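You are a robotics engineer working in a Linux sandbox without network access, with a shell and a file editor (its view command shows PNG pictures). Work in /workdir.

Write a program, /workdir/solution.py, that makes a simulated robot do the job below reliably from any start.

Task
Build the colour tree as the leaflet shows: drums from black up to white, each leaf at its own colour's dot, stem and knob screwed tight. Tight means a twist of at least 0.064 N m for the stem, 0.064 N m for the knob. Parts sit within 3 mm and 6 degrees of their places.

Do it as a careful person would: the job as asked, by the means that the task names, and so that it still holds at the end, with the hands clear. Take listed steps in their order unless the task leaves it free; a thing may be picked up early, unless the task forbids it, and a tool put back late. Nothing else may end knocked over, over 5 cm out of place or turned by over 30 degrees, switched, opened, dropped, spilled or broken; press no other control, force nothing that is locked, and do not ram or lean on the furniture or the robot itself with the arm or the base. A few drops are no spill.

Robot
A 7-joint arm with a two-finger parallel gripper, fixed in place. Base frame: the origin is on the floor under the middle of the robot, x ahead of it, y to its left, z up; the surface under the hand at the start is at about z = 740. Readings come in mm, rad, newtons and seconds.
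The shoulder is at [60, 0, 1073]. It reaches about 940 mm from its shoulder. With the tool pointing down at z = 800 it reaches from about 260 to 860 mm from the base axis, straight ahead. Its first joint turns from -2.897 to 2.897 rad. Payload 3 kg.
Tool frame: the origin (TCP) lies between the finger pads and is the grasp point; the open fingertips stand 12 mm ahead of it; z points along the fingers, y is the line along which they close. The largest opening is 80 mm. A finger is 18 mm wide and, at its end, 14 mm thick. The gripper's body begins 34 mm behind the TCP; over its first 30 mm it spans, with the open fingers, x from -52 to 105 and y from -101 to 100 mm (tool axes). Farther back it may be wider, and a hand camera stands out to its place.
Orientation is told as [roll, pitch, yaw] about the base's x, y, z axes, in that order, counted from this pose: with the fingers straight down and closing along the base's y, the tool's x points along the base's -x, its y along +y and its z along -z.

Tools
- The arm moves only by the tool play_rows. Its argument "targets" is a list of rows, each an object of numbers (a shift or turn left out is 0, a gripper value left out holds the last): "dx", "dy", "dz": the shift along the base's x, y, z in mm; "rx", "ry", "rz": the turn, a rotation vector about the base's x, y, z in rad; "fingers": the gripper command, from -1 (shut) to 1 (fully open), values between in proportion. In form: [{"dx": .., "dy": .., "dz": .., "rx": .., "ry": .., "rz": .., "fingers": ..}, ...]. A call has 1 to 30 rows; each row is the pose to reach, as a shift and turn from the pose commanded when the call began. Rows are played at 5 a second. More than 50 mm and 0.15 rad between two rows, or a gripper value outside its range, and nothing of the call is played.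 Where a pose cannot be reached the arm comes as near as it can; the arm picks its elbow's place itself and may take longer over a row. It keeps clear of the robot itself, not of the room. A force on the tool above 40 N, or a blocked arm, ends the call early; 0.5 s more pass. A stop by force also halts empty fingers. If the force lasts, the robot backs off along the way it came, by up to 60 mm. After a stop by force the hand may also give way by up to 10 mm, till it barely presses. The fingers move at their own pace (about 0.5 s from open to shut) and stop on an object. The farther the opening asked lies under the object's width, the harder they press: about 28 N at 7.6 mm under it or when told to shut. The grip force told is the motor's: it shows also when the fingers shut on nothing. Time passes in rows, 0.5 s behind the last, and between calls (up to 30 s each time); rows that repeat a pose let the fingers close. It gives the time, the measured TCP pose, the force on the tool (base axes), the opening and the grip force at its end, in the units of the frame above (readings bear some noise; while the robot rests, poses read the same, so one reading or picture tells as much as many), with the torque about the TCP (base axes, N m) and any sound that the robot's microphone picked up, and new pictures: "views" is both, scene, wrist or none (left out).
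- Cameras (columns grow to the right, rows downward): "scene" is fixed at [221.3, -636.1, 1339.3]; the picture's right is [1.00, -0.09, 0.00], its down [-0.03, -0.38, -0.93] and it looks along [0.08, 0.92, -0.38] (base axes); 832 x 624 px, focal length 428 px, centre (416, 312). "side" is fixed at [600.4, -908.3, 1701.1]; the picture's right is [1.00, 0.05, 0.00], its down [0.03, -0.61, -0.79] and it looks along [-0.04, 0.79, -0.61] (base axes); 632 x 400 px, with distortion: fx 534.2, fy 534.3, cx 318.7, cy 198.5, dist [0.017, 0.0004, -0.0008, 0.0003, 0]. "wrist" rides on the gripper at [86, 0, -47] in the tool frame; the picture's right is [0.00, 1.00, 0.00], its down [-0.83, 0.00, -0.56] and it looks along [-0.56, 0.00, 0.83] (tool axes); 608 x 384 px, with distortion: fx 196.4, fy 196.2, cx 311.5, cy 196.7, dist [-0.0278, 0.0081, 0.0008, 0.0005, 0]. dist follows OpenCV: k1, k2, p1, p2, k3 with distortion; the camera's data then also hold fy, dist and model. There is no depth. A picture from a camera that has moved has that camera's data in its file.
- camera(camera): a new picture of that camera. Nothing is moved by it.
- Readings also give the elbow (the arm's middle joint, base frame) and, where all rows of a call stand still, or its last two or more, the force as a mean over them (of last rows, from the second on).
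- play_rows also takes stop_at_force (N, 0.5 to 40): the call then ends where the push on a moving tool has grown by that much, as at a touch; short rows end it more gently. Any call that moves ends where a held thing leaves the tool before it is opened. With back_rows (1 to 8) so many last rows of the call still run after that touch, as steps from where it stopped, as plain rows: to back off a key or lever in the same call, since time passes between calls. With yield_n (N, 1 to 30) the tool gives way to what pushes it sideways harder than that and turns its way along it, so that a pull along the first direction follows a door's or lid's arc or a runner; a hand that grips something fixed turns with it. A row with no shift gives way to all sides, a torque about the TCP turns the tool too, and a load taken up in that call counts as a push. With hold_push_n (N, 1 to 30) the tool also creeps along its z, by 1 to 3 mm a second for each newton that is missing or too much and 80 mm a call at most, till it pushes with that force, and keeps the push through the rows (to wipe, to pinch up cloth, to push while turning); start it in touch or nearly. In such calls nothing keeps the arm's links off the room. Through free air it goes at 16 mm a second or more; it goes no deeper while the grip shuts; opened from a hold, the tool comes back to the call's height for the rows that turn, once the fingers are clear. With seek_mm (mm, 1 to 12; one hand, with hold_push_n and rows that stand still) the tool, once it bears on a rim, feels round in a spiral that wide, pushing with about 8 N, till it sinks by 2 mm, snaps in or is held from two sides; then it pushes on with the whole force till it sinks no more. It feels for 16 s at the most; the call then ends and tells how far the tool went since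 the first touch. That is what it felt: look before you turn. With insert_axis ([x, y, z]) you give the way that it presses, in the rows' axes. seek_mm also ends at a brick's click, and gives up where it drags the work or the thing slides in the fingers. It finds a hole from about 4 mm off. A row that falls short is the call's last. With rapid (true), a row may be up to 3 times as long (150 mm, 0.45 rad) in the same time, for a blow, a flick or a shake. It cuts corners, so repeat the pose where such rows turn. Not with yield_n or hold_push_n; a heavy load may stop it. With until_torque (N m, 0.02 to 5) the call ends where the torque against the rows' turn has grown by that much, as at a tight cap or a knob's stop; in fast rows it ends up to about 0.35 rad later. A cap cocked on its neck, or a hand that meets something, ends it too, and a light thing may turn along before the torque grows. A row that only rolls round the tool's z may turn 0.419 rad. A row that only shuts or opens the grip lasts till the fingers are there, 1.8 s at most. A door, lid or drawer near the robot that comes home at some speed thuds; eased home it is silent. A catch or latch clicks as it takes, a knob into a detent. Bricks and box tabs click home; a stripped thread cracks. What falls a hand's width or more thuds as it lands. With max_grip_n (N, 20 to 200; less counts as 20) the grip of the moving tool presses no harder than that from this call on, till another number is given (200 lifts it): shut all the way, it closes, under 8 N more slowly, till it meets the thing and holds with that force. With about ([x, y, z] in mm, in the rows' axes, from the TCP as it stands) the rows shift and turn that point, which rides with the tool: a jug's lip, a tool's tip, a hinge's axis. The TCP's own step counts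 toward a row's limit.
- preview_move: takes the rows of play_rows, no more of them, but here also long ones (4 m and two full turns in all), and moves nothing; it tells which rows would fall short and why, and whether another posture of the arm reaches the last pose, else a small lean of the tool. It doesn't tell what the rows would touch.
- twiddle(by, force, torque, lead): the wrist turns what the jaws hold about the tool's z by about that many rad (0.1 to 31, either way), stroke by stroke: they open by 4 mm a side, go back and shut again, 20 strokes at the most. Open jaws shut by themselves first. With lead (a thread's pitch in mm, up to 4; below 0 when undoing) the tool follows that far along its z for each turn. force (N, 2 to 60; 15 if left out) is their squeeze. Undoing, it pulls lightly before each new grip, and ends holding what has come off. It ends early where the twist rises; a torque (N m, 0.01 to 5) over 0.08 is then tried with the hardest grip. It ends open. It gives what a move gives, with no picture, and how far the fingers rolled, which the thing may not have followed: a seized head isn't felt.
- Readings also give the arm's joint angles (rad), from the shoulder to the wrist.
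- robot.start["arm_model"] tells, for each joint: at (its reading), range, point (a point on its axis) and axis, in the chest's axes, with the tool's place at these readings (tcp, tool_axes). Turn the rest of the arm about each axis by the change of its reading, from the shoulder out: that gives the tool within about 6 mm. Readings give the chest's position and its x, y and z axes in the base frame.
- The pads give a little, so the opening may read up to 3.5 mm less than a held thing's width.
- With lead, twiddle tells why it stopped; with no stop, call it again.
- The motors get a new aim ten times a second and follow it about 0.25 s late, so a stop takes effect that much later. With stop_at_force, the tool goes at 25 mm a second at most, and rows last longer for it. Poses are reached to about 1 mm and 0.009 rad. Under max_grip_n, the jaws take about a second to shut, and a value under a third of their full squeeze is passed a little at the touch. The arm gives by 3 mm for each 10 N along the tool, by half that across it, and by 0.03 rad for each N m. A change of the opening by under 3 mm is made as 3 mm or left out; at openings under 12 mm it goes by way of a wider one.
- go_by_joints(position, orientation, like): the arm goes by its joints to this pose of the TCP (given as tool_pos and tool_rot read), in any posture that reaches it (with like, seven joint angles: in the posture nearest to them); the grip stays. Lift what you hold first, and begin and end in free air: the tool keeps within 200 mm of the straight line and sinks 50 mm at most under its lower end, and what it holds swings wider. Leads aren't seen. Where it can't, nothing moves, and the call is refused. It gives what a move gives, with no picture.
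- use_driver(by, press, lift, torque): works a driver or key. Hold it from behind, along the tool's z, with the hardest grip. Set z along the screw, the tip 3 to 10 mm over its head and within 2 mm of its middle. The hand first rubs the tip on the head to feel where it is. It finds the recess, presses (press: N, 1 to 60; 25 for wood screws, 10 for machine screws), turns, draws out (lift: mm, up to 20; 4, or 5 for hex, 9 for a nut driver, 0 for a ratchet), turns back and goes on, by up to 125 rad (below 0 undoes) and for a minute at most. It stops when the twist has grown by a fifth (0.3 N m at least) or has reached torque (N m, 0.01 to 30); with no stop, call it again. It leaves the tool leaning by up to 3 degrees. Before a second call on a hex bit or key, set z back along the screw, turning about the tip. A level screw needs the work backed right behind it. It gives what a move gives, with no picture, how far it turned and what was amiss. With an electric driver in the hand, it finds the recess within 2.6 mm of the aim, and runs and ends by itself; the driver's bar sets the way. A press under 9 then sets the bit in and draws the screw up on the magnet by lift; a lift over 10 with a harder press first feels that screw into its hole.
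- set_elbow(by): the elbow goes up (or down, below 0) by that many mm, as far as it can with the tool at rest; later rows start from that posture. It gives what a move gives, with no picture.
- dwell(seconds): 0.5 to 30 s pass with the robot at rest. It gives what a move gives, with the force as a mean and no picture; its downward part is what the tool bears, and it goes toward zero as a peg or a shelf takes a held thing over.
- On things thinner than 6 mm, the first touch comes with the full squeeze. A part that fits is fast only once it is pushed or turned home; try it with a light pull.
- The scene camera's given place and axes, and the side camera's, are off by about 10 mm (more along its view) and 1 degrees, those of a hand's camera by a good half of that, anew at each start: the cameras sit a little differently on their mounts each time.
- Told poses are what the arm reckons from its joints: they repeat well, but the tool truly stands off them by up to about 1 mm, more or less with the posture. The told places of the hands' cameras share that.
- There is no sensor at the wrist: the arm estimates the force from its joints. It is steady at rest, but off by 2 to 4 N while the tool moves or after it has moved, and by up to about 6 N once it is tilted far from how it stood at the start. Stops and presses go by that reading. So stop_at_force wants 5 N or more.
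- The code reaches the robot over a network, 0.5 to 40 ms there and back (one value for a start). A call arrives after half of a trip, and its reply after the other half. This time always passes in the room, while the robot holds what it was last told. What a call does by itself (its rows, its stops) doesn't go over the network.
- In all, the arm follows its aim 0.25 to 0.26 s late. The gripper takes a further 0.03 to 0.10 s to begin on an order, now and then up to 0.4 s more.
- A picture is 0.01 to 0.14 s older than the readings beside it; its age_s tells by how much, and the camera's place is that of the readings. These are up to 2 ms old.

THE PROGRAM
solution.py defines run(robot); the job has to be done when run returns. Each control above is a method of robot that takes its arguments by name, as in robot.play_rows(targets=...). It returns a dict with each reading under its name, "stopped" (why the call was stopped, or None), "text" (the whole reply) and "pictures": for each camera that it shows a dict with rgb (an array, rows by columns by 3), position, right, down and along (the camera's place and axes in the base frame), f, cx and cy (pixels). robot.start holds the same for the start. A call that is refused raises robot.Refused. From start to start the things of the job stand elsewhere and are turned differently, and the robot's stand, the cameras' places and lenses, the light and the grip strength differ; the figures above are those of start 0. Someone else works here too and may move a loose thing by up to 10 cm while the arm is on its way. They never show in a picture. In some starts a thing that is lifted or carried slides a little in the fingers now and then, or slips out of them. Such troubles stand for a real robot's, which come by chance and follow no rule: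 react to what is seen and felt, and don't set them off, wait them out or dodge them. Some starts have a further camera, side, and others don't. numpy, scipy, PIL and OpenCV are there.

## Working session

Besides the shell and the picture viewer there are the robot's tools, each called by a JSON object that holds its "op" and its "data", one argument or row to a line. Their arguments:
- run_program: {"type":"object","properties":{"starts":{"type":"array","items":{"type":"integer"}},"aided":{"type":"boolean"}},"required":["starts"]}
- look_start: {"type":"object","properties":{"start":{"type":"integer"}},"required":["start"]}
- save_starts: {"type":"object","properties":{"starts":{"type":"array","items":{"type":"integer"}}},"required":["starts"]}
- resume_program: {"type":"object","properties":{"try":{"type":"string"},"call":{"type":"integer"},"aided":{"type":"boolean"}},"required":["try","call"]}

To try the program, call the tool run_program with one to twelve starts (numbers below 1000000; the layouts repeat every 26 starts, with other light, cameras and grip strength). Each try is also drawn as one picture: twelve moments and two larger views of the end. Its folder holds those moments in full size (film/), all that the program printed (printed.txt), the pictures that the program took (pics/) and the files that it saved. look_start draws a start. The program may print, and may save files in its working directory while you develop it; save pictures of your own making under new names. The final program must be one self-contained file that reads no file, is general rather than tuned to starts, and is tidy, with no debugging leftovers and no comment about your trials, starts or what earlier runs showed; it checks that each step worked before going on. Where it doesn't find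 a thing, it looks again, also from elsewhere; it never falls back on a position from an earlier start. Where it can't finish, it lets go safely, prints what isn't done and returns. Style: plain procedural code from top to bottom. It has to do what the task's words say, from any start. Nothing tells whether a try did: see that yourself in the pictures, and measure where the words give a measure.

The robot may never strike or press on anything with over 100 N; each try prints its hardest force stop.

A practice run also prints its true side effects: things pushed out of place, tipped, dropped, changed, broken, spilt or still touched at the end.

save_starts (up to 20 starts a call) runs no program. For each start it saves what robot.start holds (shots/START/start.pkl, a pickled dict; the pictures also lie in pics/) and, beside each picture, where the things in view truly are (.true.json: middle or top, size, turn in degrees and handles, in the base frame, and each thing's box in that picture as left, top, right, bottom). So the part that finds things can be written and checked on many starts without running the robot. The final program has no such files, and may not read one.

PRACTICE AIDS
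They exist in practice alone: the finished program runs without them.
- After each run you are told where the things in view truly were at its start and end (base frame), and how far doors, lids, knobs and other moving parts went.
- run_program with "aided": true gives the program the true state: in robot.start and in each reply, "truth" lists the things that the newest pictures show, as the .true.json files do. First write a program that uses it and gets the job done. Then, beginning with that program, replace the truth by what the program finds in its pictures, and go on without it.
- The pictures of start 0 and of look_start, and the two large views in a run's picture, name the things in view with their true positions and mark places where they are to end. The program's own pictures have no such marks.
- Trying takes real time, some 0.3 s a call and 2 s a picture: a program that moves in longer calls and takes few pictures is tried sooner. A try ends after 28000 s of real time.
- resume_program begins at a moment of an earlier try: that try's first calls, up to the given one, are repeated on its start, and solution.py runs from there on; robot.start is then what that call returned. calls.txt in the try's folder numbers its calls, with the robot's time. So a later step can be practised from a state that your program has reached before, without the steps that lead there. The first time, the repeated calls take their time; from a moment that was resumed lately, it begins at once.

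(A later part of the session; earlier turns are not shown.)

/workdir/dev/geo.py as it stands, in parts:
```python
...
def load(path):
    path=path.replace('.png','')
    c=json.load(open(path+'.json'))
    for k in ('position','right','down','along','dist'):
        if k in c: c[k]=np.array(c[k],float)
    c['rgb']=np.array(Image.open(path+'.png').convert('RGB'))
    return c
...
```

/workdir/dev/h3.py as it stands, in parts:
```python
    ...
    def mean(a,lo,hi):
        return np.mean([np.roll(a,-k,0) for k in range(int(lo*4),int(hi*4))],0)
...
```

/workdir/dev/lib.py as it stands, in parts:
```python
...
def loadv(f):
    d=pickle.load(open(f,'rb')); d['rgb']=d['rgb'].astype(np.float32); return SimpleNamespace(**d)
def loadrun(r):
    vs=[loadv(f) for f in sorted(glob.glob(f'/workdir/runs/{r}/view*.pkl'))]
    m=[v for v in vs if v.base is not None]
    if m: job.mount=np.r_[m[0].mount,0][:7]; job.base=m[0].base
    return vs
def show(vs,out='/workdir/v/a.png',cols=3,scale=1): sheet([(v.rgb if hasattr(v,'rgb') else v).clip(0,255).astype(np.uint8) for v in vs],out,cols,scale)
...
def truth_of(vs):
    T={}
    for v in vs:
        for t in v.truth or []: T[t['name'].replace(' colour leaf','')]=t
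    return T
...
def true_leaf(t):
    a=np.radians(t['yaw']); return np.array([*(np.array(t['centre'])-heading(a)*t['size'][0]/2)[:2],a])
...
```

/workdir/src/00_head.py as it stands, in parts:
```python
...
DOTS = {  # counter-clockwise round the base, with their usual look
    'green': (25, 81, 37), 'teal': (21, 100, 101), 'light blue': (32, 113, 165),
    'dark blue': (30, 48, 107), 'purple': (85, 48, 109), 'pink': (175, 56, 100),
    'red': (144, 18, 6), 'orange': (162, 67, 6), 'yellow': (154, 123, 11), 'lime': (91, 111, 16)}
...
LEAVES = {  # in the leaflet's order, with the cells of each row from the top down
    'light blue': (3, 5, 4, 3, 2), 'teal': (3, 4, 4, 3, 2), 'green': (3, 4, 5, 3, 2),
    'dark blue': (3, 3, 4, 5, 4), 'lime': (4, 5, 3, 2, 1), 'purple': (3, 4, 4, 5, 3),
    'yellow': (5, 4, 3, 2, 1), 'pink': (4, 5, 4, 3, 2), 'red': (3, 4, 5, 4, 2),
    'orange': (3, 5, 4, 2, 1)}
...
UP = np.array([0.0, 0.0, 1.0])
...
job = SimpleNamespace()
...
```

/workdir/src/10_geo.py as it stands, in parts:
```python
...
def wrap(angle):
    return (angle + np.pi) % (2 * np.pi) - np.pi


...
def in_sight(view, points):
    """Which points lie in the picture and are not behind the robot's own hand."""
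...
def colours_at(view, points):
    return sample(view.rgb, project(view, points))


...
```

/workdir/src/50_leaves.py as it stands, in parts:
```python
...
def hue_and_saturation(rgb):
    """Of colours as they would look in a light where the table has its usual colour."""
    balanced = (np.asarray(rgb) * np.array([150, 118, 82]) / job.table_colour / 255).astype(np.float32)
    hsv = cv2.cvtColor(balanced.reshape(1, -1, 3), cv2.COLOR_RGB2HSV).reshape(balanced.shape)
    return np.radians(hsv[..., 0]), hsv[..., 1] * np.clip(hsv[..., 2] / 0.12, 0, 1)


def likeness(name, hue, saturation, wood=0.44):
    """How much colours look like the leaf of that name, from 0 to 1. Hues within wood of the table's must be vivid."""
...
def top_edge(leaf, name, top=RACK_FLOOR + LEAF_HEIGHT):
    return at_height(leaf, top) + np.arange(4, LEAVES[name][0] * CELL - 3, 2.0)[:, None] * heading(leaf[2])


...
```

```bash
cd /workdir && python3 - <<'P'
import glob,re
for f in sorted(glob.glob('runs/0[123]*/log.txt')):
    L=open(f).read().split('\n')
    last=None
    for i,l in enumerate(L):
        if l.startswith('true'): last=l
        if l.startswith('slid') and abs(float(l.split()[-1]))>2.0 and 'drum' not in l and 'stem' not in l and 'crown' not in l and 'knob' not in l:
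            nxt=[x for x in L[i+1:i+14] if x.startswith(('probe','seat'))]
            print(f[5:-8],l,'|',last,'|',[' '.join(x.split()[:4]) for x in nxt[:2]])
P
```

```text
022_start11 slid light blue 6.302 | true light blue [525.0, 388.0, 889.0] [ 34.9  -0.5 135.2] tilt 0 yaw 80.0 [822.0, 956.0] | ['probe light blue 7.328', 'seat light blue 13.509']
022_start11 slid teal 6.447 | true teal [564.0, 363.0, 888.0] [ 34.8  -0.5 134.7] tilt 1 yaw 44.0 [821.0, 955.0] | ['probe teal 6.457 [-0.7,', 'seat teal 13.017 [0.1,']
022_start11 slid green 3.727 | true green [595.0, 327.0, 891.0] [ 34.5  -0.2 132.4] tilt 0 yaw 8.0 [824.0, 958.0] | ['probe green 6.326 [0.3,', 'seat green 13.523 [-1.0,']
022_start11 slid lime 6.646 | true lime [591.0, 279.0, 889.0] [ 34.   -0.9 134.8] tilt 0 yaw -28.0 [822.0, 956.0] | ['probe lime 6.863 [-0.5,', 'seat lime 13.442 [0.0,']
022_start11 slid purple 2.19 | true purple [447.0, 340.0, 894.0] [ 35.7   0.3 130.8] tilt 0 yaw 152.0 [827.0, 960.0] | ['probe purple 7.195 [-0.2,', 'seat purple 13.287 [1.8,']
022_start11 slid yellow 5.269 | true yellow [559.0, 244.0, 891.0] [ 33.9   0.  132.7] tilt 0 yaw -64.0 [824.0, 958.0] | ['probe yellow 7.3 [0.7,', 'seat yellow 13.309 [-0.5,']
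022_start11 slid orange 2.186 | true orange [512.0, 232.0, 893.0] [ 33.8   0.7 130.3] tilt 0 yaw -100.0 [826.0, 960.0] | ['probe orange 6.429 [0.4,', 'seat orange 13.529 [0.2,']
022_start12 slid lime 4.542 | true lime [556.0, 310.0, 890.0] [ 35.1  -0.2 132.9] tilt 1 yaw -30.0 [823.0, 958.0] | ['probe lime 6.298 [-1.5,', 'seat lime 13.164 [-2.3,']
022_start12 slid purple 3.126 | true purple [414.0, 374.0, 892.0] [ 34.5   0.  131.4] tilt 0 yaw 150.0 [825.0, 959.0] | ['probe purple 6.508 [-1.9,', 'seat purple 13.189 [-1.1,']
022_start8 slid light blue 4.451 | true light blue [670.0, 389.0, 890.0] [ 33.9  -0.6 133.1] tilt 0 yaw 80.0 [823.0, 957.0] | ['probe light blue 6.871', 'seat light blue 13.206']
022_start8 slid teal 3.043 | true teal [709.0, 365.0, 891.0] [ 35.1  -0.2 132.1] tilt 2 yaw 44.0 [823.0, 959.0] | ['probe teal 6.703 [-0.6,', 'seat teal 12.454 [-1.3,']
022_start8 slid lime 8.895 | true lime [736.0, 282.0, 886.0] [ 34.4  -0.3 137.5] tilt 1 yaw -28.0 [818.0, 953.0] | ['probe lime 6.7 [1.6,', 'seat lime 12.585 [-0.3,']
022_start8 slid pink 2.514 | true pink [588.0, 294.0, 892.0] [ 33.6  -0.  131.7] tilt 0 yaw -172.0 [825.0, 959.0] | ['probe pink 6.7 [-1.4,', 'seat pink 13.15 [0.0,']
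023_start1 slid light blue 5.207 | true light blue [586.0, 398.0, 971.0] [ 33.6   0.  133.7] tilt 0 yaw 81.0 [904.0, 1038.0] | ['probe light blue 6.46', 'seat light blue 13.816']
023_start1 slid teal 2.215 | true teal [632.0, 380.0, 973.0] [ 34.7  -0.1 130.5] tilt 0 yaw 45.0 [906.0, 1040.0] | ['probe teal 6.468 [0.8,', 'seat teal 13.631 [-0.5,']
023_start1 slid green 7.482 | true green [672.0, 346.0, 972.0] [ 32.7  -0.2 132.3] tilt 1 yaw 9.0 [905.0, 1039.0] | ['probe green 0.791 [-0.1,']
023_start13 slid pink 6.511 | true pink [300.0, 417.0, 969.0] [ 34.5  -0.5 134.7] tilt 0 yaw -171.0 [902.0, 1036.0] | ['probe pink 6.593 [-0.9,', 'seat pink 13.679 [-1.1,']
023_start15 slid light blue 7.355 | true light blue [554.0, 366.0, 969.0] [ 35.2   0.3 134.5] tilt 0 yaw 81.0 [902.0, 1036.0] | ['probe light blue 6.466', 'seat light blue 13.971']
023_start15 slid dark blue 6.901 | true dark blue [501.0, 345.0, 969.0] [ 35.3   0.1 135.1] tilt 0 yaw 117.0 [902.0, 1036.0] | ['probe dark blue 6.724', 'seat dark blue 13.831']
023_start17 slid pink 2.723 | true pink [511.0, 137.0, 973.0] [ 34.6  -0.2 130.4] tilt 0 yaw -172.0 [906.0, 1039.0] | ['probe pink 6.322 [-0.6,', 'seat pink 13.622 [0.2,']
023_start6 slid light blue 4.893 | true light blue [551.0, 435.0, 970.0] [ 35.6   0.  133.1] tilt 0 yaw 81.0 [903.0, 1037.0] | ['probe light blue 5.922', 'seat light blue 13.912']
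023_start6 slid yellow 4.141 | true yellow [615.0, 280.0, 971.0] [ 34.1  -0.8 133. ] tilt 0 yaw -63.0 [904.0, 1038.0] | ['probe yellow 6.512 [-0.4,', 'seat yellow 7.238 [0.0,']
023_start6 slid yellow 6.208 | true yellow [614.0, 284.0, 969.0] [ 31.3  -0.2 139.2] tilt 0 yaw -63.0 [902.0, 1035.0] | ['probe yellow 7.037 [-1.3,', 'seat yellow 13.457 [0.7,']
024_start0 slid green 9.351 | true green [640.0, 309.0, 967.0] [ 35.1   0.4 136.8] tilt 1 yaw 9.0 [899.0, 1034.0] | ['probe green 6.335 [-1.0,', 'seat green 13.899 [-3.2,']
024_start0 slid dark blue 3.972 | true dark blue [503.0, 338.0, 972.0] [ 28.6   0.1 131.6] tilt 4 yaw 117.0 [902.0, 1041.0] | ['probe dark blue 6.877', 'seat dark blue 14.182']
024_start0 slid purple 3.776 | true purple [472.0, 295.0, 976.0] [ 34.1  -0.4 128.1] tilt 0 yaw 153.0 [909.0, 1043.0] | ['probe purple 7.089 [-0.5,', 'seat purple 13.404 [-1.0,']
024_start0 slid pink 5.562 | true pink [476.0, 241.0, 971.0] [ 35.2  -0.6 133. ] tilt 0 yaw -171.0 [904.0, 1037.0] | ['probe pink 6.698 [0.4,', 'seat pink 13.824 [-0.8,']
024_start1 slid green 2.13 | true green [681.0, 345.0, 974.0] [ 34.3   1.  128.3] tilt 5 yaw 9.0 [904.0, 1044.0] | ['probe green 7.234 [-0.7,', 'seat green 13.639 [-2.5,']
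024_start1 slid pink 2.183 | true pink [514.0, 276.0, 975.0] [ 34.2  -0.6 128.1] tilt 1 yaw -171.0 [909.0, 1042.0] | ['probe pink 6.236 [-0.3,', 'seat pink 13.58 [-0.1,']
024_start14 slid yellow -3.751 | true yellow [581.0, 173.0, 976.0] [ 35.4  -0.2 128.1] tilt 0 yaw -63.0 [909.0, 1043.0] | ['probe yellow 0.1 [-0.2,']
024_start25 slid green -2.879 | true green [672.0, -181.0, 975.0] [ 34.5  -0.8 128.3] tilt 1 yaw -36.0 [908.0, 1042.0] | ['probe green -0.564 [-0.1,']
024_start25 slid green 3.436 | true green [678.0, -186.0, 974.0] [ 35.1  -0.1 127.9] tilt 6 yaw -36.0 [903.0, 1045.0] | ['probe green 6.072 [0.2,', 'seat green 14.414 [-1.3,']
024_start25 slid dark blue 5.622 | true dark blue [596.0, -62.0, 970.0] [ 34.3   0.1 133.4] tilt 0 yaw 72.0 [903.0, 1036.0] | ['probe dark blue 5.83', 'seat dark blue 13.454']
024_start29 slid green -3.234 | true green [606.0, 345.0, 976.0] [ 35.3  -0.3 127.9] tilt 0 yaw 9.0 [909.0, 1043.0] | ['probe green -0.602 [-0.4,']
024_start29 slid green 3.389 | true green [612.0, 345.0, 974.0] [ 34.8  -0.1 127.5] tilt 6 yaw 9.0 [903.0, 1044.0] | ['probe green 6.511 [-2.6,', 'seat green 13.445 [-0.3,']
024_start29 slid dark blue 6.743 | true dark blue [467.0, 378.0, 970.0] [ 35.6   0.9 134.4] tilt 1 yaw 117.0 [903.0, 1036.0] | ['probe dark blue 6.707', 'seat dark blue 14.243']
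024_start29 slid red 2.003 | true red [475.0, 232.0, 975.0] [ 35.8   0.5 127.6] tilt 4 yaw -135.0 [905.0, 1045.0] | ['probe red 6.851 [0.3,', 'seat red 14.08 [0.7,']
024_start30 slid light blue 6.977 | true light blue [516.0, 329.0, 976.0] [ 35.5   0.2 128.1] tilt 0 yaw 80.0 [909.0, 1043.0] | ['probe light blue 0.345']
024_start7 slid light blue 3.277 | true light blue [587.0, 470.0, 972.0] [ 34.8   0.4 131.5] tilt 0 yaw 81.0 [906.0, 1039.0] | ['probe light blue 6.93', 'seat light blue 13.667']
024_start7 slid purple 4.227 | true purple [508.0, 402.0, 972.0] [ 35.9  -0.2 131.7] tilt 0 yaw 153.0 [905.0, 1038.0] | ['probe purple 6.663 [-0.9,', 'seat purple 13.472 [0.8,']
025_start17 slid green 17.362 | true green [668.0, 190.0, 988.0] [ 32.   -0.2 135.6] tilt 0 yaw 9.0 [921.0, 1055.0] | ['probe green 6.926 [-1.5,', 'seat green 13.926 [-0.3,']
025_start30 slid dark blue 15.147 | true dark blue [480.0, 308.0, 990.0] [ 31.8   0.5 133.8] tilt 0 yaw 116.0 [924.0, 1057.0] | ['probe dark blue 6.0', 'seat dark blue 13.807']
025_start62 slid light blue 25.907 | true light blue [492.0, 355.0, 980.0] [ 32.8   0.4 143.9] tilt 1 yaw 81.0 [913.0, 1047.0] | ['probe light blue 6.875', 'seat light blue 13.662']
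034_start9 slid purple 11.856 | true purple [568.0, 370.0, 1006.0] [ 19.8   0.2 117.7] tilt 0 yaw 153.0 [939.0, 1072.0] | ['probe purple -2.814 [-0.2,']
039_start84 slid lime 22.434 | true lime [631.0, 324.0, 982.0] [ 34.3  -1.2 141.3] tilt 5 yaw -25.0 [912.0, 1052.0] | ['probe lime 0.579 [1.5,']
039_start88 slid lime 13.408 | true lime [561.0, 245.0, 993.0] [ 32.4  -0.1 131. ] tilt 0 yaw -28.0 [926.0, 1059.0] | ['probe lime 6.984 [1.6,', 'seat lime 13.777 [0.9,']
```

```bash
cd /workdir && cat src/85_fallen.py
```

```text
# ---------------------------------------------------------------- picking up a fallen leaf
# A grip is the tool's pose in the leaf's frame, with the width that the fingers shut on.

def on_leaf(name, points):
    x, z = points[..., 0], points[..., 2]
    return sum((x >= left) & (x < right) & (z >= bottom) & (z < top) for left, bottom, right, top in leaf_boxes(name)) > 0


def leaf_points(name, step):
    """Points spread evenly over a leaf's middle plane."""
    x, z = np.meshgrid(np.arange(step / 2 - FOOT_LENGTH, CELL, step), np.arange(step / 2, LEAF_HEIGHT, step))
    points = np.stack([x, 0 * x, z], -1)
    return points[on_leaf(name, points)]


def leaf_rim(name):
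    """Points along a leaf's outline, and the outward way at each."""
    points, ways = [], []
    for left, bottom, right, top in leaf_boxes(name):
        for x in np.arange(left + CELL / 6, right, CELL / 3):
            points, ways = points + [(x, 0, bottom), (x, 0, top)], ways + [(0, 0, -1), (0, 0, 1)]
        for z in np.arange(bottom + 3, top, 6):
            points, ways = points + [(left, 0, z), (right, 0, z)], ways + [(-1, 0, 0), (1, 0, 0)]
    points, ways = np.array(points), np.array(ways, float)
    outer = ~on_leaf(name, points + ways)
    return points[outer], ways[outer]


def leaf_evidence(view, name):
    """For each pixel 1 where it has the leaf's colour, 0 where something may hide the leaf, else -1."""
    hue, saturation = hue_and_saturation(view.rgb)
    own = likeness(name, hue, saturation, 0.19).astype(np.float32)
    other = np.max([likeness(key, hue, saturation) for key in LEAVES if key != name], 0)
    pixels = np.stack(np.meshgrid(*map(np.arange, own.shape[::-1])), -1)
    rays = np.concatenate([(pixels - view.centre) / view.focal, np.ones_like(pixels[..., :1])], -1)
    place, axes = camera_pose(view)
    seen = cv2.erode(in_sight(view, place + 300 * rays @ axes).astype(np.uint8), np.ones((3, 3)), borderValue=0)
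    return blurred(seen * np.minimum(2 * own - 1 + 0.8 * other * (1 - own), 1), 0.8)


def leaf_coloured_places(views, name):
    """The places that most views show in a leaf's colour, the likeliest first."""
    grid = level_grid(at_height(job.base, TABLE), 560, 7.0)
    grid = grid + np.arange(2, 170, 14)[:, None, None, None] * UP
    volume = np.array([blurred(layer, 2) for layer in colour_volume(views, grid, [name])[0]])
    plan = volume.max(0)
    peaks = (plan == cv2.dilate(plan, np.ones((21, 21)))) & (plan > 0.5 * plan.max())
    places = np.take_along_axis(grid, volume.argmax(0)[None, ..., None], 0)[0]
    return places[peaks][np.argsort(-plan[peaks])[:3]]


def fit_loose_leaf(views, name, middle):
    """The pose near middle in which a leaf best fits its colour in the views, and how clearly its outline shows."""
    evidence = [leaf_evidence(view, name) for view in views]
    layered = [np.dstack([image, np.log(view.rgb + 12)]) for view, image in zip(views, evidence)]
    inner, (rim, ways) = leaf_points(name, 12.0), leaf_rim(name)
    centre = inner.mean(0)

    def area_cost(trials):
        axes = turned(trials[:, 3:])
        spots = trials[:, None, :3] + (inner - centre) @ np.swapaxes(axes, 1, 2)
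        total = 0.3 * np.maximum(TABLE - spots[..., 2].min(1), 0)
        for view, image in zip(views, evidence):
            ray = (view.place - trials[:, :3]) / np.linalg.norm(view.place - middle)
            size = np.abs(np.sum(ray * axes[:, :, 1], 1)) / np.linalg.norm(ray, axis=1) ** 3 + 0.06
            total = total - size * sample(image, project(view, spots)).mean(1)
        return total

    def rim_cost(trials, sharpness=3.0):
        axes = turned(trials[:, 3:])
        total = 0
        for view, image in zip(views, layered):
            rays = (view.place - trials[:, None, :3]) @ axes + centre - rim
            edge = rim - centre - np.sign(rays[..., 1] * np.sum(rays * ways, 2))[..., None] * [0, LEAF_HALF, 0]
            inside, outside = (sample(image, project(view, trials[:, None, :3] + (edge + out * ways) @ np.swapaxes(axes, 1, 2)))
                               for out in (-1.4, 1.7))
            step = np.linalg.norm((inside - outside)[..., 1:], axis=2)
            total = total + ((outside - inside)[..., 0] - sharpness * step / (step + 0.25)).mean(1) / len(views)
        return total

    spread = np.array([8, 8, 8, 0.2, 0.2, 0.2])
    trials = np.c_[middle + np.random.default_rng(1).normal(size=(5000, 3)) * 14, Rotation.random(5000, 1).as_rotvec()]
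    first = evolve(area_cost, trials, spread, 10)
    flips = [np.r_[first[:3], turn_between(np.eye(3), turned(first[3:]) @ turned([0, angle, 0]) * [side, side, 1])]
             for angle in np.arange(4) * np.pi / 2 for side in (-1, 1)]
    fits = np.array([evolve(area_cost, np.tile(flip, (30, 1)), 0.7 * spread, 14) for flip in flips])
    fits = np.array([evolve(rim_cost, np.tile(fit, (30, 1)), 0.2 * spread, 18) for fit in fits[np.argsort(area_cost(fits))[:2]]])
    trace('fit', -rim_cost(fits), -area_cost(fits))
    best = fits[np.argmin(rim_cost(fits) + area_cost(fits) / len(views))]
    return (best[:3] - turned(best[3:]) @ centre, turned(best[3:])), -rim_cost(best[None], 0)[0]


def edge_grip(name, row, slant, depth=0.0, way=1):
    """A grip on both ends of a row. At no slant the fingers point at the leaf's face; they reach through it and depth more."""
    left, bottom, right, top = leaf_boxes(name)[row]
    along, closing = np.array([0, np.cos(slant), -np.sin(slant)]), np.array([way, 0.0, 0.0])
    short = max(0, 9 * abs(along[1]) + 9 * abs(along[2]) - LEAF_HALF - depth)
    pad = np.array([(left + right) / 2, -short * np.sign(along[1]), (bottom + top) / 2])
    return pad - 3 * along, np.array([np.cross(closing, along), closing, along]).T, right - left


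def all_grips(name):
    """The grips on a leaf's edges and faces that the leaf itself leaves room for, with their holds from 0 to 1."""
    boxes, points = leaf_boxes(name), leaf_points(name, 1.7)
    grips = [edge_grip(name, row, slant, depth, way) for row in range(6) if boxes[row, 2] <= 0
             for slant in np.arange(24) * np.pi / 12 for depth in (0, 3, 8) for way in (-1, 1)]
    rim = {(x, 0, z) for left, bottom, right, top in boxes for x in np.arange(left, right + 1, CELL) for z in (bottom, top)}
    grips += [(np.array(p) - back * axes[:, 2], axes, 2 * LEAF_HALF) for p in rim for back in (4, -4)
              for axes in (turned([0, angle, 0]) * [way, way, 1] for angle in np.arange(16) * np.pi / 8 for way in (-1, 1))]
    usable = []
    for p, axes, width in grips:
        x, y, z = ((points - p) @ axes).T
        past = (np.abs(x) < 11) & (z < 14) & (np.abs(y) > width / 2)
        padded = (np.abs(x) < 9) & (z < 12) & (z > -6) & (np.abs(y) > width / 2 - 2.1)
        if not past.any() and z[(x > -55) & (x < 110)].min() > -27 and padded.sum() >= (40 if width < 5 else 3):
            usable.append((p, axes, width, min(1, padded.sum() / (90 if width < 5 else 20))))
    return usable


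def opening_for(width):
    return min(80, width + 12)


def fingertip_height(places, tools, opening):
    return places[:, 2] + 12 * tools[:, 2, 2] - 9 * np.abs(tools[:, 2, 0]) - (opening / 2 + 12) * np.abs(tools[:, 2, 1])


def ease(room, places, tools, opening):
    """For each pose, how many mm the hand has to spare, up to 8; what the hand or the arm lacks counts against it."""
    fingers, body = np.min([clearances(room, places - back * tools[:, :, 2], tools, opening) for back in (0, 15)], 0)
    tips = fingertip_height(places, tools, opening) - TABLE
    gaps = np.array([fingers + 2, tips + 6, body, spare_room(places, tools) / 2])
    return np.clip(gaps.min(0), 0, 8) + 2 * np.minimum(gaps, 0).sum(0)


def best_grip(name, pose, blocked):
    """The grip on a loose leaf that has the most room and hold, or None."""
    room, weight, best = room_without([name]), leaf_points(name, 8.5).mean(0), (-np.inf, None)
    grips = [grip for grip in all_grips(name) if (pose[1] @ grip[1])[2, 2] < -0.6]
    for width in {grip[2] for grip in grips}:
        alike = [grip for grip in grips if grip[2] == width]
        p, axes, _, hold = map(np.array, zip(*alike))
        places, tools = placed(pose, p), pose[1] @ axes
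        gaps = ease(room, places, tools, opening_for(width))
        merit = gaps + 5 * hold - 6 * tools[:, 2, 2] - 0.04 * np.linalg.norm(p - weight, axis=1)
        merit -= 8 * sum(np.linalg.norm(places - other, axis=1) < 12 for other in blocked)
        merit[gaps < -12] = -np.inf
        best = max(best, (merit.max(), alike[merit.argmax()]), key=lambda option: option[0])
    trace('grip', best[0], best[1] and (best[1][0], attitude_of(pose[1] @ best[1][1]), best[1][2:]))
    return best[1]


def take_loose_leaf(pose, grip):
    """Grips a loose leaf and lifts it; job.held is then its pose in the tool's frame."""
    p, tool, width = placed(pose, grip[0]), pose[1] @ grip[1], grip[2]
    attitude = within_wrist_range(attitude_of(tool), p)
    before = p - 15 * tool[:, 2]
    stopped = travel(drawn_in(at_height(before, max(CLEAR, p[2] + 50)), attitude), attitude, opening=opening_for(width))
    stopped = stopped or move(before + 25 * UP, attitude, step=20) or move(before, attitude, step=5, stop_at_force=8)
    stopped = stopped or move(p - 4 * tool[:, 2], attitude, step=3, stop_at_force=6)
    if not stopped and move(p + 2 * tool[:, 2], attitude, step=1, rest=1, stop_at_force=5):
        move(job.tcp - 0.4 * tool[:, 2], attitude)
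    trace('reached', job.tcp - p, job.reply['ft_force'])
    if np.linalg.norm(job.tcp - p) < 4:
        set_fingers(0)
        job.held = (pose[0] - job.tcp) @ job.tool, job.tool.T @ pose[1]
        trace('gripped', job.opening, width)
        if holding(width) and lift_leaf(width):
            return True
    let_go(opening_for(width))
    return False


def flat_axes(toward, face):
    """The axes of a leaf that lies with its top toward that angle, on one face (1) or the other (-1)."""
    return np.array([np.cross(face * UP, heading(toward)), face * UP, heading(toward)]).T


def resting_places(name, over_edge):
    """Places for a flat leaf's middle with the bare table that it leaves round it, for each way its top may point."""
    grid = level_grid(at_height(job.base, TABLE), 700, 5.0)
    taken = blurred(covered(job.views, grid), 1) > 0.42
    edge, angle = table_edge()
    if over_edge:
        taken &= (grid - edge) @ heading(angle) > 15
        sides = np.r_[-560:-200:10, 210:570:10][:, None] * heading(angle + np.pi / 2)
        spots, ways = edge + sides + (LEAF_HEIGHT / 2 - OVERHANG) * heading(angle), [angle + np.pi]
        spots = spots[np.linalg.norm((spots - 300 * heading(angle))[:, :2], axis=1) > 380]
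    else:
        spots, ways = grid[::4, ::4].reshape(-1, 3), np.arange(12) * np.pi / 6
        spots = spots[np.abs(np.linalg.norm((spots - SHOULDER)[:, :2], axis=1) - 560) < 180]
    bare = sample(distance_transform_edt(~taken).astype(np.float32) * 5, (spots - grid[0, 0])[:, :2] / 5)
    bare = np.minimum(bare, room_without([name]).query(spots + 4 * UP)[0])
    best = np.flatnonzero(bare > min(115, bare.max() - 10))
    return spots[best[::1 + len(best) // 40]], ways


def lay_leaf_down(name):
    """Lays the held leaf on bare table and gives its pose there.

    If the grip lets it be laid flat, its top is left out over the table's edge.
    Otherwise it is stood aslant and left to fall flat.
    """
    width, points = job.opening, leaf_points(name, 4.25)
    over_edge = abs(job.held[1][2, 1]) > 0.72
    room, (spots, ways), options = room_without([name]), resting_places(name, over_edge), []
    for flat in (flat_axes(way, face) for way in ways for face in (-1, 1)):
        corners = spots + LEAF_HALF * UP - flat @ [-FOOT_LENGTH / 2, 0, LEAF_HEIGHT / 2]
        pointing = flat @ job.held[1][2]
        hinge = flat @ points[np.argmax(points @ job.held[1][2])]
        for steepest in (0.8,) if over_edge else (0.8, 0.35):
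            slant = max(0, np.arccos(-pointing[2]) - steepest)
            turn = turned(slant * heading(np.arctan2(pointing[0], -pointing[1])))
            tools = np.tile(turn @ flat @ job.held[1].T, (len(spots), 1, 1))
            places = corners + hinge - turn @ hinge - tools @ job.held[0]
            places[:, 2] += np.maximum(TABLE - fingertip_height(places, tools, width), 0)
            merit = ease(room, places, tools, opening_for(width)) - 3 * slant - 100 * (slant > 1.3)
            merit += 0.03 * np.minimum(spare_reach(places, attitude_of(tools)), 150)
            if over_edge:
                side = np.tile(flat @ FACE_GRIP, (len(spots), 1, 1))
                merit += np.minimum(spare_room(corners + flat @ [0, 0, LEAF_GRIP] + SIDE_LIFT * UP, side) - 15, 0)
            k = merit.argmax()
            options.append((merit[k], (places[k], tools[k]), (corners[k], flat)))
    merit, (p, tool), pose = max(options, key=lambda option: option[0])
    trace('lay', merit, over_edge, p, attitude_of(tool))
    if not travel(p + 35 * UP, attitude_of(tool)) and not move(p + 6 * UP, step=5, stop_at_force=8):
        move(p - 4 * UP, step=1, stop_at_force=5)
    let_go(min(80, width + 30))
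    return pose


def sight_flat_leaf(name, pose):
    """A flat leaf's pose from a close look at its outline, or None if it doesn't lie near that pose."""
    rim, ways = leaf_rim(name)
    points, ways = placed(pose, rim), ways @ pose[1].T
    middle = points.mean(0)
    view = look_at(middle, 200, (azimuth(middle), 0.25, 0), clear=CLEAR, opening=80)
    points[:, 2] = np.where(dot(view.place - points, ways) > 0, TABLE, TABLE + 2 * LEAF_HALF)
    ticks = np.arange(-20, 20, 0.2)
    strength = edge_strength(view, points, ways, ticks)
    effects = np.c_[ways[:, :2], np.cross(points - middle, ways)[:, 2]]

    def sharpness(trials, outside=0.0):
        columns = (trials @ effects.T + outside - ticks[0]) / 0.2
        return map_coordinates(strength, [np.broadcast_to(np.arange(len(ways)), columns.shape), columns], order=1).mean(1)

    spread = np.array([4, 4, 0.04])
    fit = evolve(lambda trials: -sharpness(trials), np.random.default_rng(1).normal(size=(3000, 3)) * spread, 0.2 * spread, 18)
    score = sharpness(fit[None])[0] - sharpness(fit[None], 4.0)[0]
    turn = turned(fit[2] * UP)
    pose = middle + at_height(fit, 0) + turn @ (pose[0] - middle), turn @ pose[1]
    trace('flat', placed(pose, [8.5 * max(LEAVES[name] + (4,)) - 68, 0, 66.5]), fit, score)
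    return pose if score > 0.1 else None


def overhangs(pose):
    """Whether a flat leaf's top stands out over the table's edge so that the fingers can take it."""
    edge, angle = table_edge()
    top = placed(pose, [GRIP_OUT - FOOT_LENGTH, 0, LEAF_HEIGHT])
    square = pose[1][:, 2] @ heading(angle) < -0.98 and abs(pose[1][2, 1]) > 0.9999
    return square and (edge - top) @ heading(angle) > OVERHANG - 8


def swing_down(top, p, tool):
    """Poses from fingers down at top to a pose with the hand level, turning it about the forearm."""
    t = np.linspace(0, 1, 24)[:, None]
    down = tool_axes([azimuth(top) - wrist_angles(p[None], tool[None])[2][0], 0, 0])
    return list(zip(top + t * (p - top), turned(t * turn_between(down, tool)) @ down))


def take_from_side(pose):
    """Takes an overhanging leaf by its faces, and turns it upright."""
    p, tool = placed(pose, [GRIP_OUT - FOOT_LENGTH, 0, LEAF_GRIP]), pose[1] @ FACE_GRIP
    outside = p - 45 * tool[:, 2]
    swing = swing_down(at_height(p + 60 * tool[:, 2], HIGH), p + 20 * tool[:, 2] + SIDE_LIFT * UP, tool)
    if travel(swing[0][0], attitude_of(swing[0][1]), opening=30) or play(swing):
        return False
    attitude = job.attitude + wrap(attitude_of(tool) - job.attitude)
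    stopped = move(outside + 70 * UP, attitude) or move(outside, attitude, step=20, rest=1)
    if not stopped and not move(p + 0.5 * UP, attitude, step=5, rest=2, stop_at_force=8):
        set_fingers(0)
        job.held = ((pose[0] - job.tcp) @ job.tool * [1, 0, 1], FACE_GRIP)
        trace('side', job.tcp - p, job.opening, job.reply['joint angles'])
    if holding(2 * LEAF_HALF):
        move(job.aim[0] + 20 * UP, attitude, step=8)
    elif not stopped:
        move(outside, attitude, opening=30, step=10)
        move(outside + 70 * UP, attitude)
    move(swing[-1][0], attitude, step=25)
    play(swing[::-1])
    return holding(2 * LEAF_HALF)


def another_leaf_at(name, pose):
    """Whether most of a leaf at that pose would lie within another one that stands where it should."""
    points = placed(pose, leaf_points(name, 8.5))
    for other in job.slots.keys() - {name}:
        corner, axes = known_pose(other)
        local = (points - corner) @ axes
        if np.mean(on_leaf(other, local) & (np.abs(local[:, 1]) < 5)) > 0.5:
            return True
    return False


def find_loose_leaf(name, places):
    """Looks at each place from all round; gives the pose in which the leaf shows most clearly, or None."""
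    best = (0.1, None)
    for middle in places:
        pose, clearness = fit_loose_leaf(look_all_round(middle), name, middle)
        trace('loose', name, placed(pose, [8.5 * max(LEAVES[name] + (4,)) - 68, 0, 66.5]), 'tilt', np.degrees(np.arccos(pose[1][2, 2])), 'yaw', np.degrees(standing(pose)[2]), clearness)
        if not another_leaf_at(name, pose):
            best = max(best, (clearness, pose), key=lambda option: option[0])
        if best[0] > 0.25:
            break
    pose, points = best[1], leaf_points(name, 8.5)
    if pose and np.abs(placed(pose, points)[:, 2] - TABLE - LEAF_HALF).max() < 7:
        axes = flat_axes(np.arctan2(pose[1][1, 2], pose[1][0, 2]), np.sign(pose[1][2, 1]))
        corner = at_height(placed(pose, points.mean(0)), TABLE + LEAF_HALF) - axes @ points.mean(0)
        return sight_flat_leaf(name, (corner, axes)) or pose
    return pose


def recover_leaf(name):
    """Finds a leaf that is not in its slot of the rack, and gets it into the usual grip.

    A fallen leaf is taken however it can be, laid with its top over the table's edge, and taken anew.
    """
    places, blocked, pose = leaf_coloured_places(job.views, name), [], None
    for _ in range(10):
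        pose = pose or find_loose_leaf(name, places)
        if pose is None:
            take_stock(but=name)
            pose = find_loose_leaf(name, leaf_coloured_places(job.views, name))
        if pose is None:
            raise Stuck(f'the {name} leaf was not found')
        places = [placed(pose, leaf_points(name, 8.5).mean(0))]
        if pose[1][2, 2] > 0.996 and min(abs(pose[0][2] - floor) for floor in (RACK_FLOOR, SLOT_FLOOR)) < 4:
            floor = SLOT_FLOOR if apart(pose[0], job.base) < BASE_RADIUS else RACK_FLOOR
            leaf = sight_leaf(name, standing(pose), floor)
            if leaf is not None and grip_standing_leaf(leaf, floor) and lift_leaf():
                return
        if overhangs(pose) and not blocked:
            if take_from_side(pose):
                return
            blocked, pose = [pose[0]], None
            continue
        grip = best_grip(name, pose, blocked)
        if grip is None:
            raise Stuck(f'the {name} leaf lies where the hand cannot get at it')
        if take_loose_leaf(pose, grip):
            pose = lay_leaf_down(name)
            places, blocked = [placed(pose, leaf_points(name, 8.5).mean(0))], []
            pose = sight_flat_leaf(name, pose)
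        else:
            blocked, pose = blocked + [placed(pose, grip[0])], None
    raise Stuck(f'the {name} leaf could not be picked up')
```

```bash
cd /workdir/dev && grep -n "^loose\|^fit" ../runs/039_start85/log.txt | tail -12; cat > /tmp/t.py <<'P'
exec(open('/workdir/dev/lib.py').read())
import pickle
vs=loadrun('039_start85')
st=pickle.load(open('/workdir/runs/039_start85/state_stem.pkl','rb')); vars(job).update(st)
print(job.hues, job.table_colour)
show([vs[k] for k in (7,8,9,10)],cols=2)
for k,v in enumerate(job.views):
    T=truth_of(vs); leaf=true_leaf(T['green'])
    pts=top_edge(leaf,'green')-UP
    s=in_sight(v,pts)
    if s.any():
        c=colours_at(v,pts[s]); h,sa=hue_and_saturation(c)
        face=colours_at(v,pts[s]-12*UP); h2,s2=hue_and_saturation(face)
        print(k,np.median(c,0),np.median(h),np.median(sa),likeness('green',h,sa).mean(),'|',np.median(face,0),np.median(h2),np.median(s2),likeness('green',h2,s2).mean(), np.linalg.norm(v.place-pts[0]))
P
python3 /tmp/t.py
```

```text
514:fit [1.157 1.175] [-0.279 -0.319]
515:loose green [446.833 698.605 813.62 ] tilt 138.169 yaw -21.226 0.069
586:fit [1.14 1.13] [-0.522 -0.209]
587:loose green [454.155 704.364 805.403] tilt 40.669 yaw -18.012 0.078
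{'green': np.float32(2.3543925), 'teal': np.float32(3.2106192), 'light blue': np.float32(3.5877118), 'dark blue': np.float32(4.0094366), 'purple': np.float32(4.800612), 'pink': np.float32(5.8743773), 'red': np.float32(0.10495216), 'orange': np.float32(0.42676696), 'yellow': np.float32(0.81592226), 'lime': np.float32(1.2488699)} [113.436  87.832  58.959]
3 [73.427 85.487 57.43 ] 1.5855024 0.3035059 0.047057137 | [49.881 43.146 27.306] 0.7571184 0.42943686 6.8751437e-22 539.9734689763976
5 [43.837 57.484 31.561] 1.655204 0.4296534 0.08874581 | [48.473 44.594 28.504] 0.76304436 0.4016748 1.275098e-11 607.6683798638563
6 [54.204 73.677 40.815] 1.7299501 0.41844267 0.2002474 | [43.397 44.628 27.082] 1.1508447 0.3631758 9.578755e-09 590.7693222536824
7 [ 90.281 104.031  68.022] 1.5379362 0.31839302 0.01683743 | [50.384 48.562 29.911] 1.0145332 0.38347787 0.00024821964 535.6770139456074
8 [65.564 87.67  39.182] 1.4769218 0.5323605 0.026950814 | [56.3   73.322 32.621] 1.3840456 0.52185833 0.0011077448 550.7595404383426
9 [ 61.468 102.547  45.673] 1.8190794 0.5411181 0.3855875 | [51.967 86.283 38.786] 1.8008851 0.53748703 0.33744755 354.45962994810304
10 [ 82.469 105.08   68.473] 1.8189481 0.32717794 0.35627878 | [52.076 47.703 30.469] 0.82934743 0.4049273 7.573557e-11 355.0102145027881
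```

View /workdir/v/a.png

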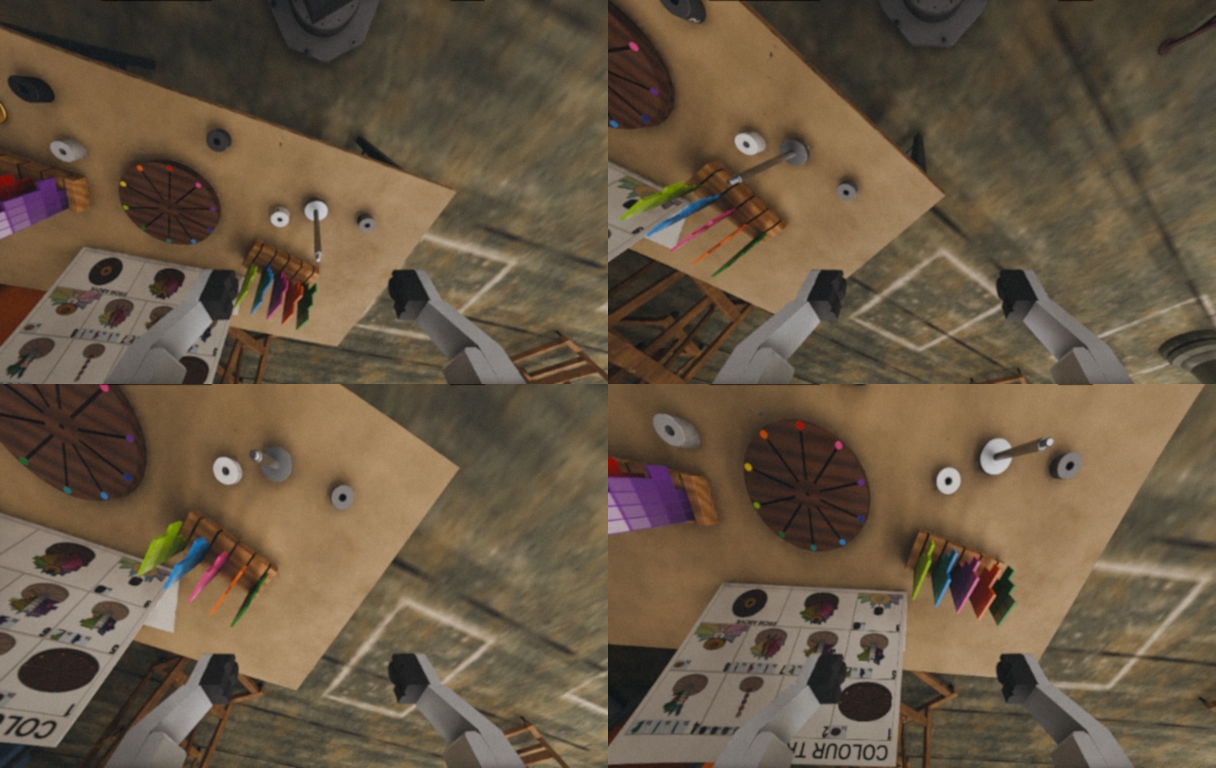

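```bash
cd /workdir && python3 - <<'P'
import glob,re,numpy as np
for f in sorted(glob.glob('runs/0[23]*/log.txt')):
    for l in open(f):
        if l.startswith('stock'): break
        m=re.match(r'leaf ([a-z ]+) \[([^\]]*)\]\s*$',l)
        if m:
            s=np.array(m.group(2).split(),float)
            print(f[5:-8],m.group(1),np.sort(s[:-1])[::-1][:2],s[-1], end=' | ')
P
ls runs | wc -l; du -sh runs; df -h /workdir | tail -1
```

```text
020_start10 green [0.345 0.   ] 0.168 | 020_start3 green [0.38 0.  ] 0.112 | 020_start5 orange [0.248] 0.112 | 021_start1 orange [0.216] 0.119 | 021_start7 green [0.116 0.   ] 0.056 | 023_start17 yellow [0.358] 0.2 | 024_start1 orange [0.201] 0.118 | 024_start29 green [0.399 0.   ] 0.139 | 024_start7 green [0.117 0.   ] 0.057 | 025_start21 orange [0.186] 0.117 | 025_start29 green [0.414 0.   ] 0.141 | 025_start57 green [0.3 0. ] 0.081 | 025_start63 green [0.263 0.   ] 0.123 | 025_start68 green [0.217 0.   ] 0.138 | 026_start57 green [0.309 0.   ] 0.092 | 031_start3 green [0.306 0.   ] 0.112 | 034_start7 green [0.128 0.   ] 0.065 | 036_start3 green [0.347 0.   ] 0.119 | 037_start10 green [0.343 0.   ] 0.168 | 037_start15 green [0.369 0.   ] 0.152 | 039_start81 green [0.412 0.   ] 0.092 | 039_start81 orange [0.194 0.011] 0.093 | 039_start85 green [0.065 0.   ] 0.092 | 039_start85 orange [0.227 0.   ] 0.109 | 039_start88 green [0.325 0.   ] 0.15 | 039_start88 orange [0.403 0.006] 0.174 | 128
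53G	runs
/dev/vda        252G   55G   27G  67% /
```

```bash
cd /workdir && du -sh runs/* | sort -h | tail -3; ls runs | cut -c1-3 | uniq -c | tr '\n' ' '; du -sh runs/039_start80/*| sort -h | tail -4; du -sh dev shots pics v
```

```text
881M	runs/031_start3
941M	runs/031_start2
1.2G	runs/031_start4
      1 003       1 004       1 005       1 006       1 007       1 008       2 009      12 010       1 011       1 012       1 013       1 014       1 015       1 016       1 017       1 018       1 019       4 020       5 021       4 022      12 023      12 024      12 025       1 026       1 027       1 028       1 029       1 030       4 031       1 032       1 033       6 034       1 035       6 036       8 037       6 038      12 039 41M	runs/039_start80/state_stem.pkl
41M	runs/039_start80/state_teal.pkl
41M	runs/039_start80/state_white drum.pkl
41M	runs/039_start80/state_yellow.pkl
816K	dev
113M	shots
4.0K	pics
4.0M	v
```

```bash
cd /workdir/dev && cat > /tmp/t.py <<'P'
exec(open('/workdir/dev/lib.py').read())
import pickle
res={n:[] for n in LEAVES}
for r in sorted(glob.glob('/workdir/runs/039*')+glob.glob('/workdir/runs/025*')):
    try: st=pickle.load(open(r+'/state_stem.pkl','rb'))
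    except Exception as e: continue
    vars(job).update(st)
    vs=[loadv(f) for f in sorted(glob.glob(r+'/view*.pkl'))[:16]]
    T=truth_of(vs)
    for n in LEAVES:
        if n not in T: continue
        leaf=true_leaf(T[n]); hs=[]; 
        for v in job.views:
            pts=top_edge(leaf,n)-UP
            s=in_sight(v,pts)
            if s.sum()>5 and np.linalg.norm(v.place-pts[0])<420:
                h,sa=hue_and_saturation(colours_at(v,pts[s]))
                hs.append(np.median(wrap(h-job.hues[n])))
        if hs: res[n].append((np.median(hs),job.hues[n]))
for n in DOTS:
    a=np.array(res[n]); print(n,'dot',np.percentile(a[:,1],[0,50,100]),'off',np.percentile(a[:,0],[0,10,50,90,100]))
P
python3 /tmp/t.py
```

```text
green dot [2.157 2.37  2.431] off [-0.6   -0.525 -0.313 -0.177 -0.138]
teal dot [3.161 3.201 3.245] off [-0.268 -0.095 -0.034 -0.004 -0.002]
light blue dot [3.521 3.614 3.68 ] off [-0.165 -0.138 -0.041  0.008  0.037]
dark blue dot [3.921 4.001 4.06 ] off [-0.054 -0.026  0.051  0.155  0.239]
purple dot [4.734 4.79  4.896] off [0.027 0.06  0.12  0.16  0.555]
pink dot [5.796 5.85  5.896] off [-0.204 -0.174 -0.07  -0.013  0.045]
red dot [0.078 0.112 0.152] off [-0.07  -0.05  -0.026 -0.006  0.016]
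orange dot [0.361 0.426 0.445] off [-0.218 -0.178 -0.122 -0.062 -0.038]
yellow dot [0.746 0.818 0.845] off [-0.025 -0.02  -0.003  0.012  0.023]
lime dot [1.212 1.254 1.278] off [-0.061 -0.032 -0.011  0.029  0.089]
```

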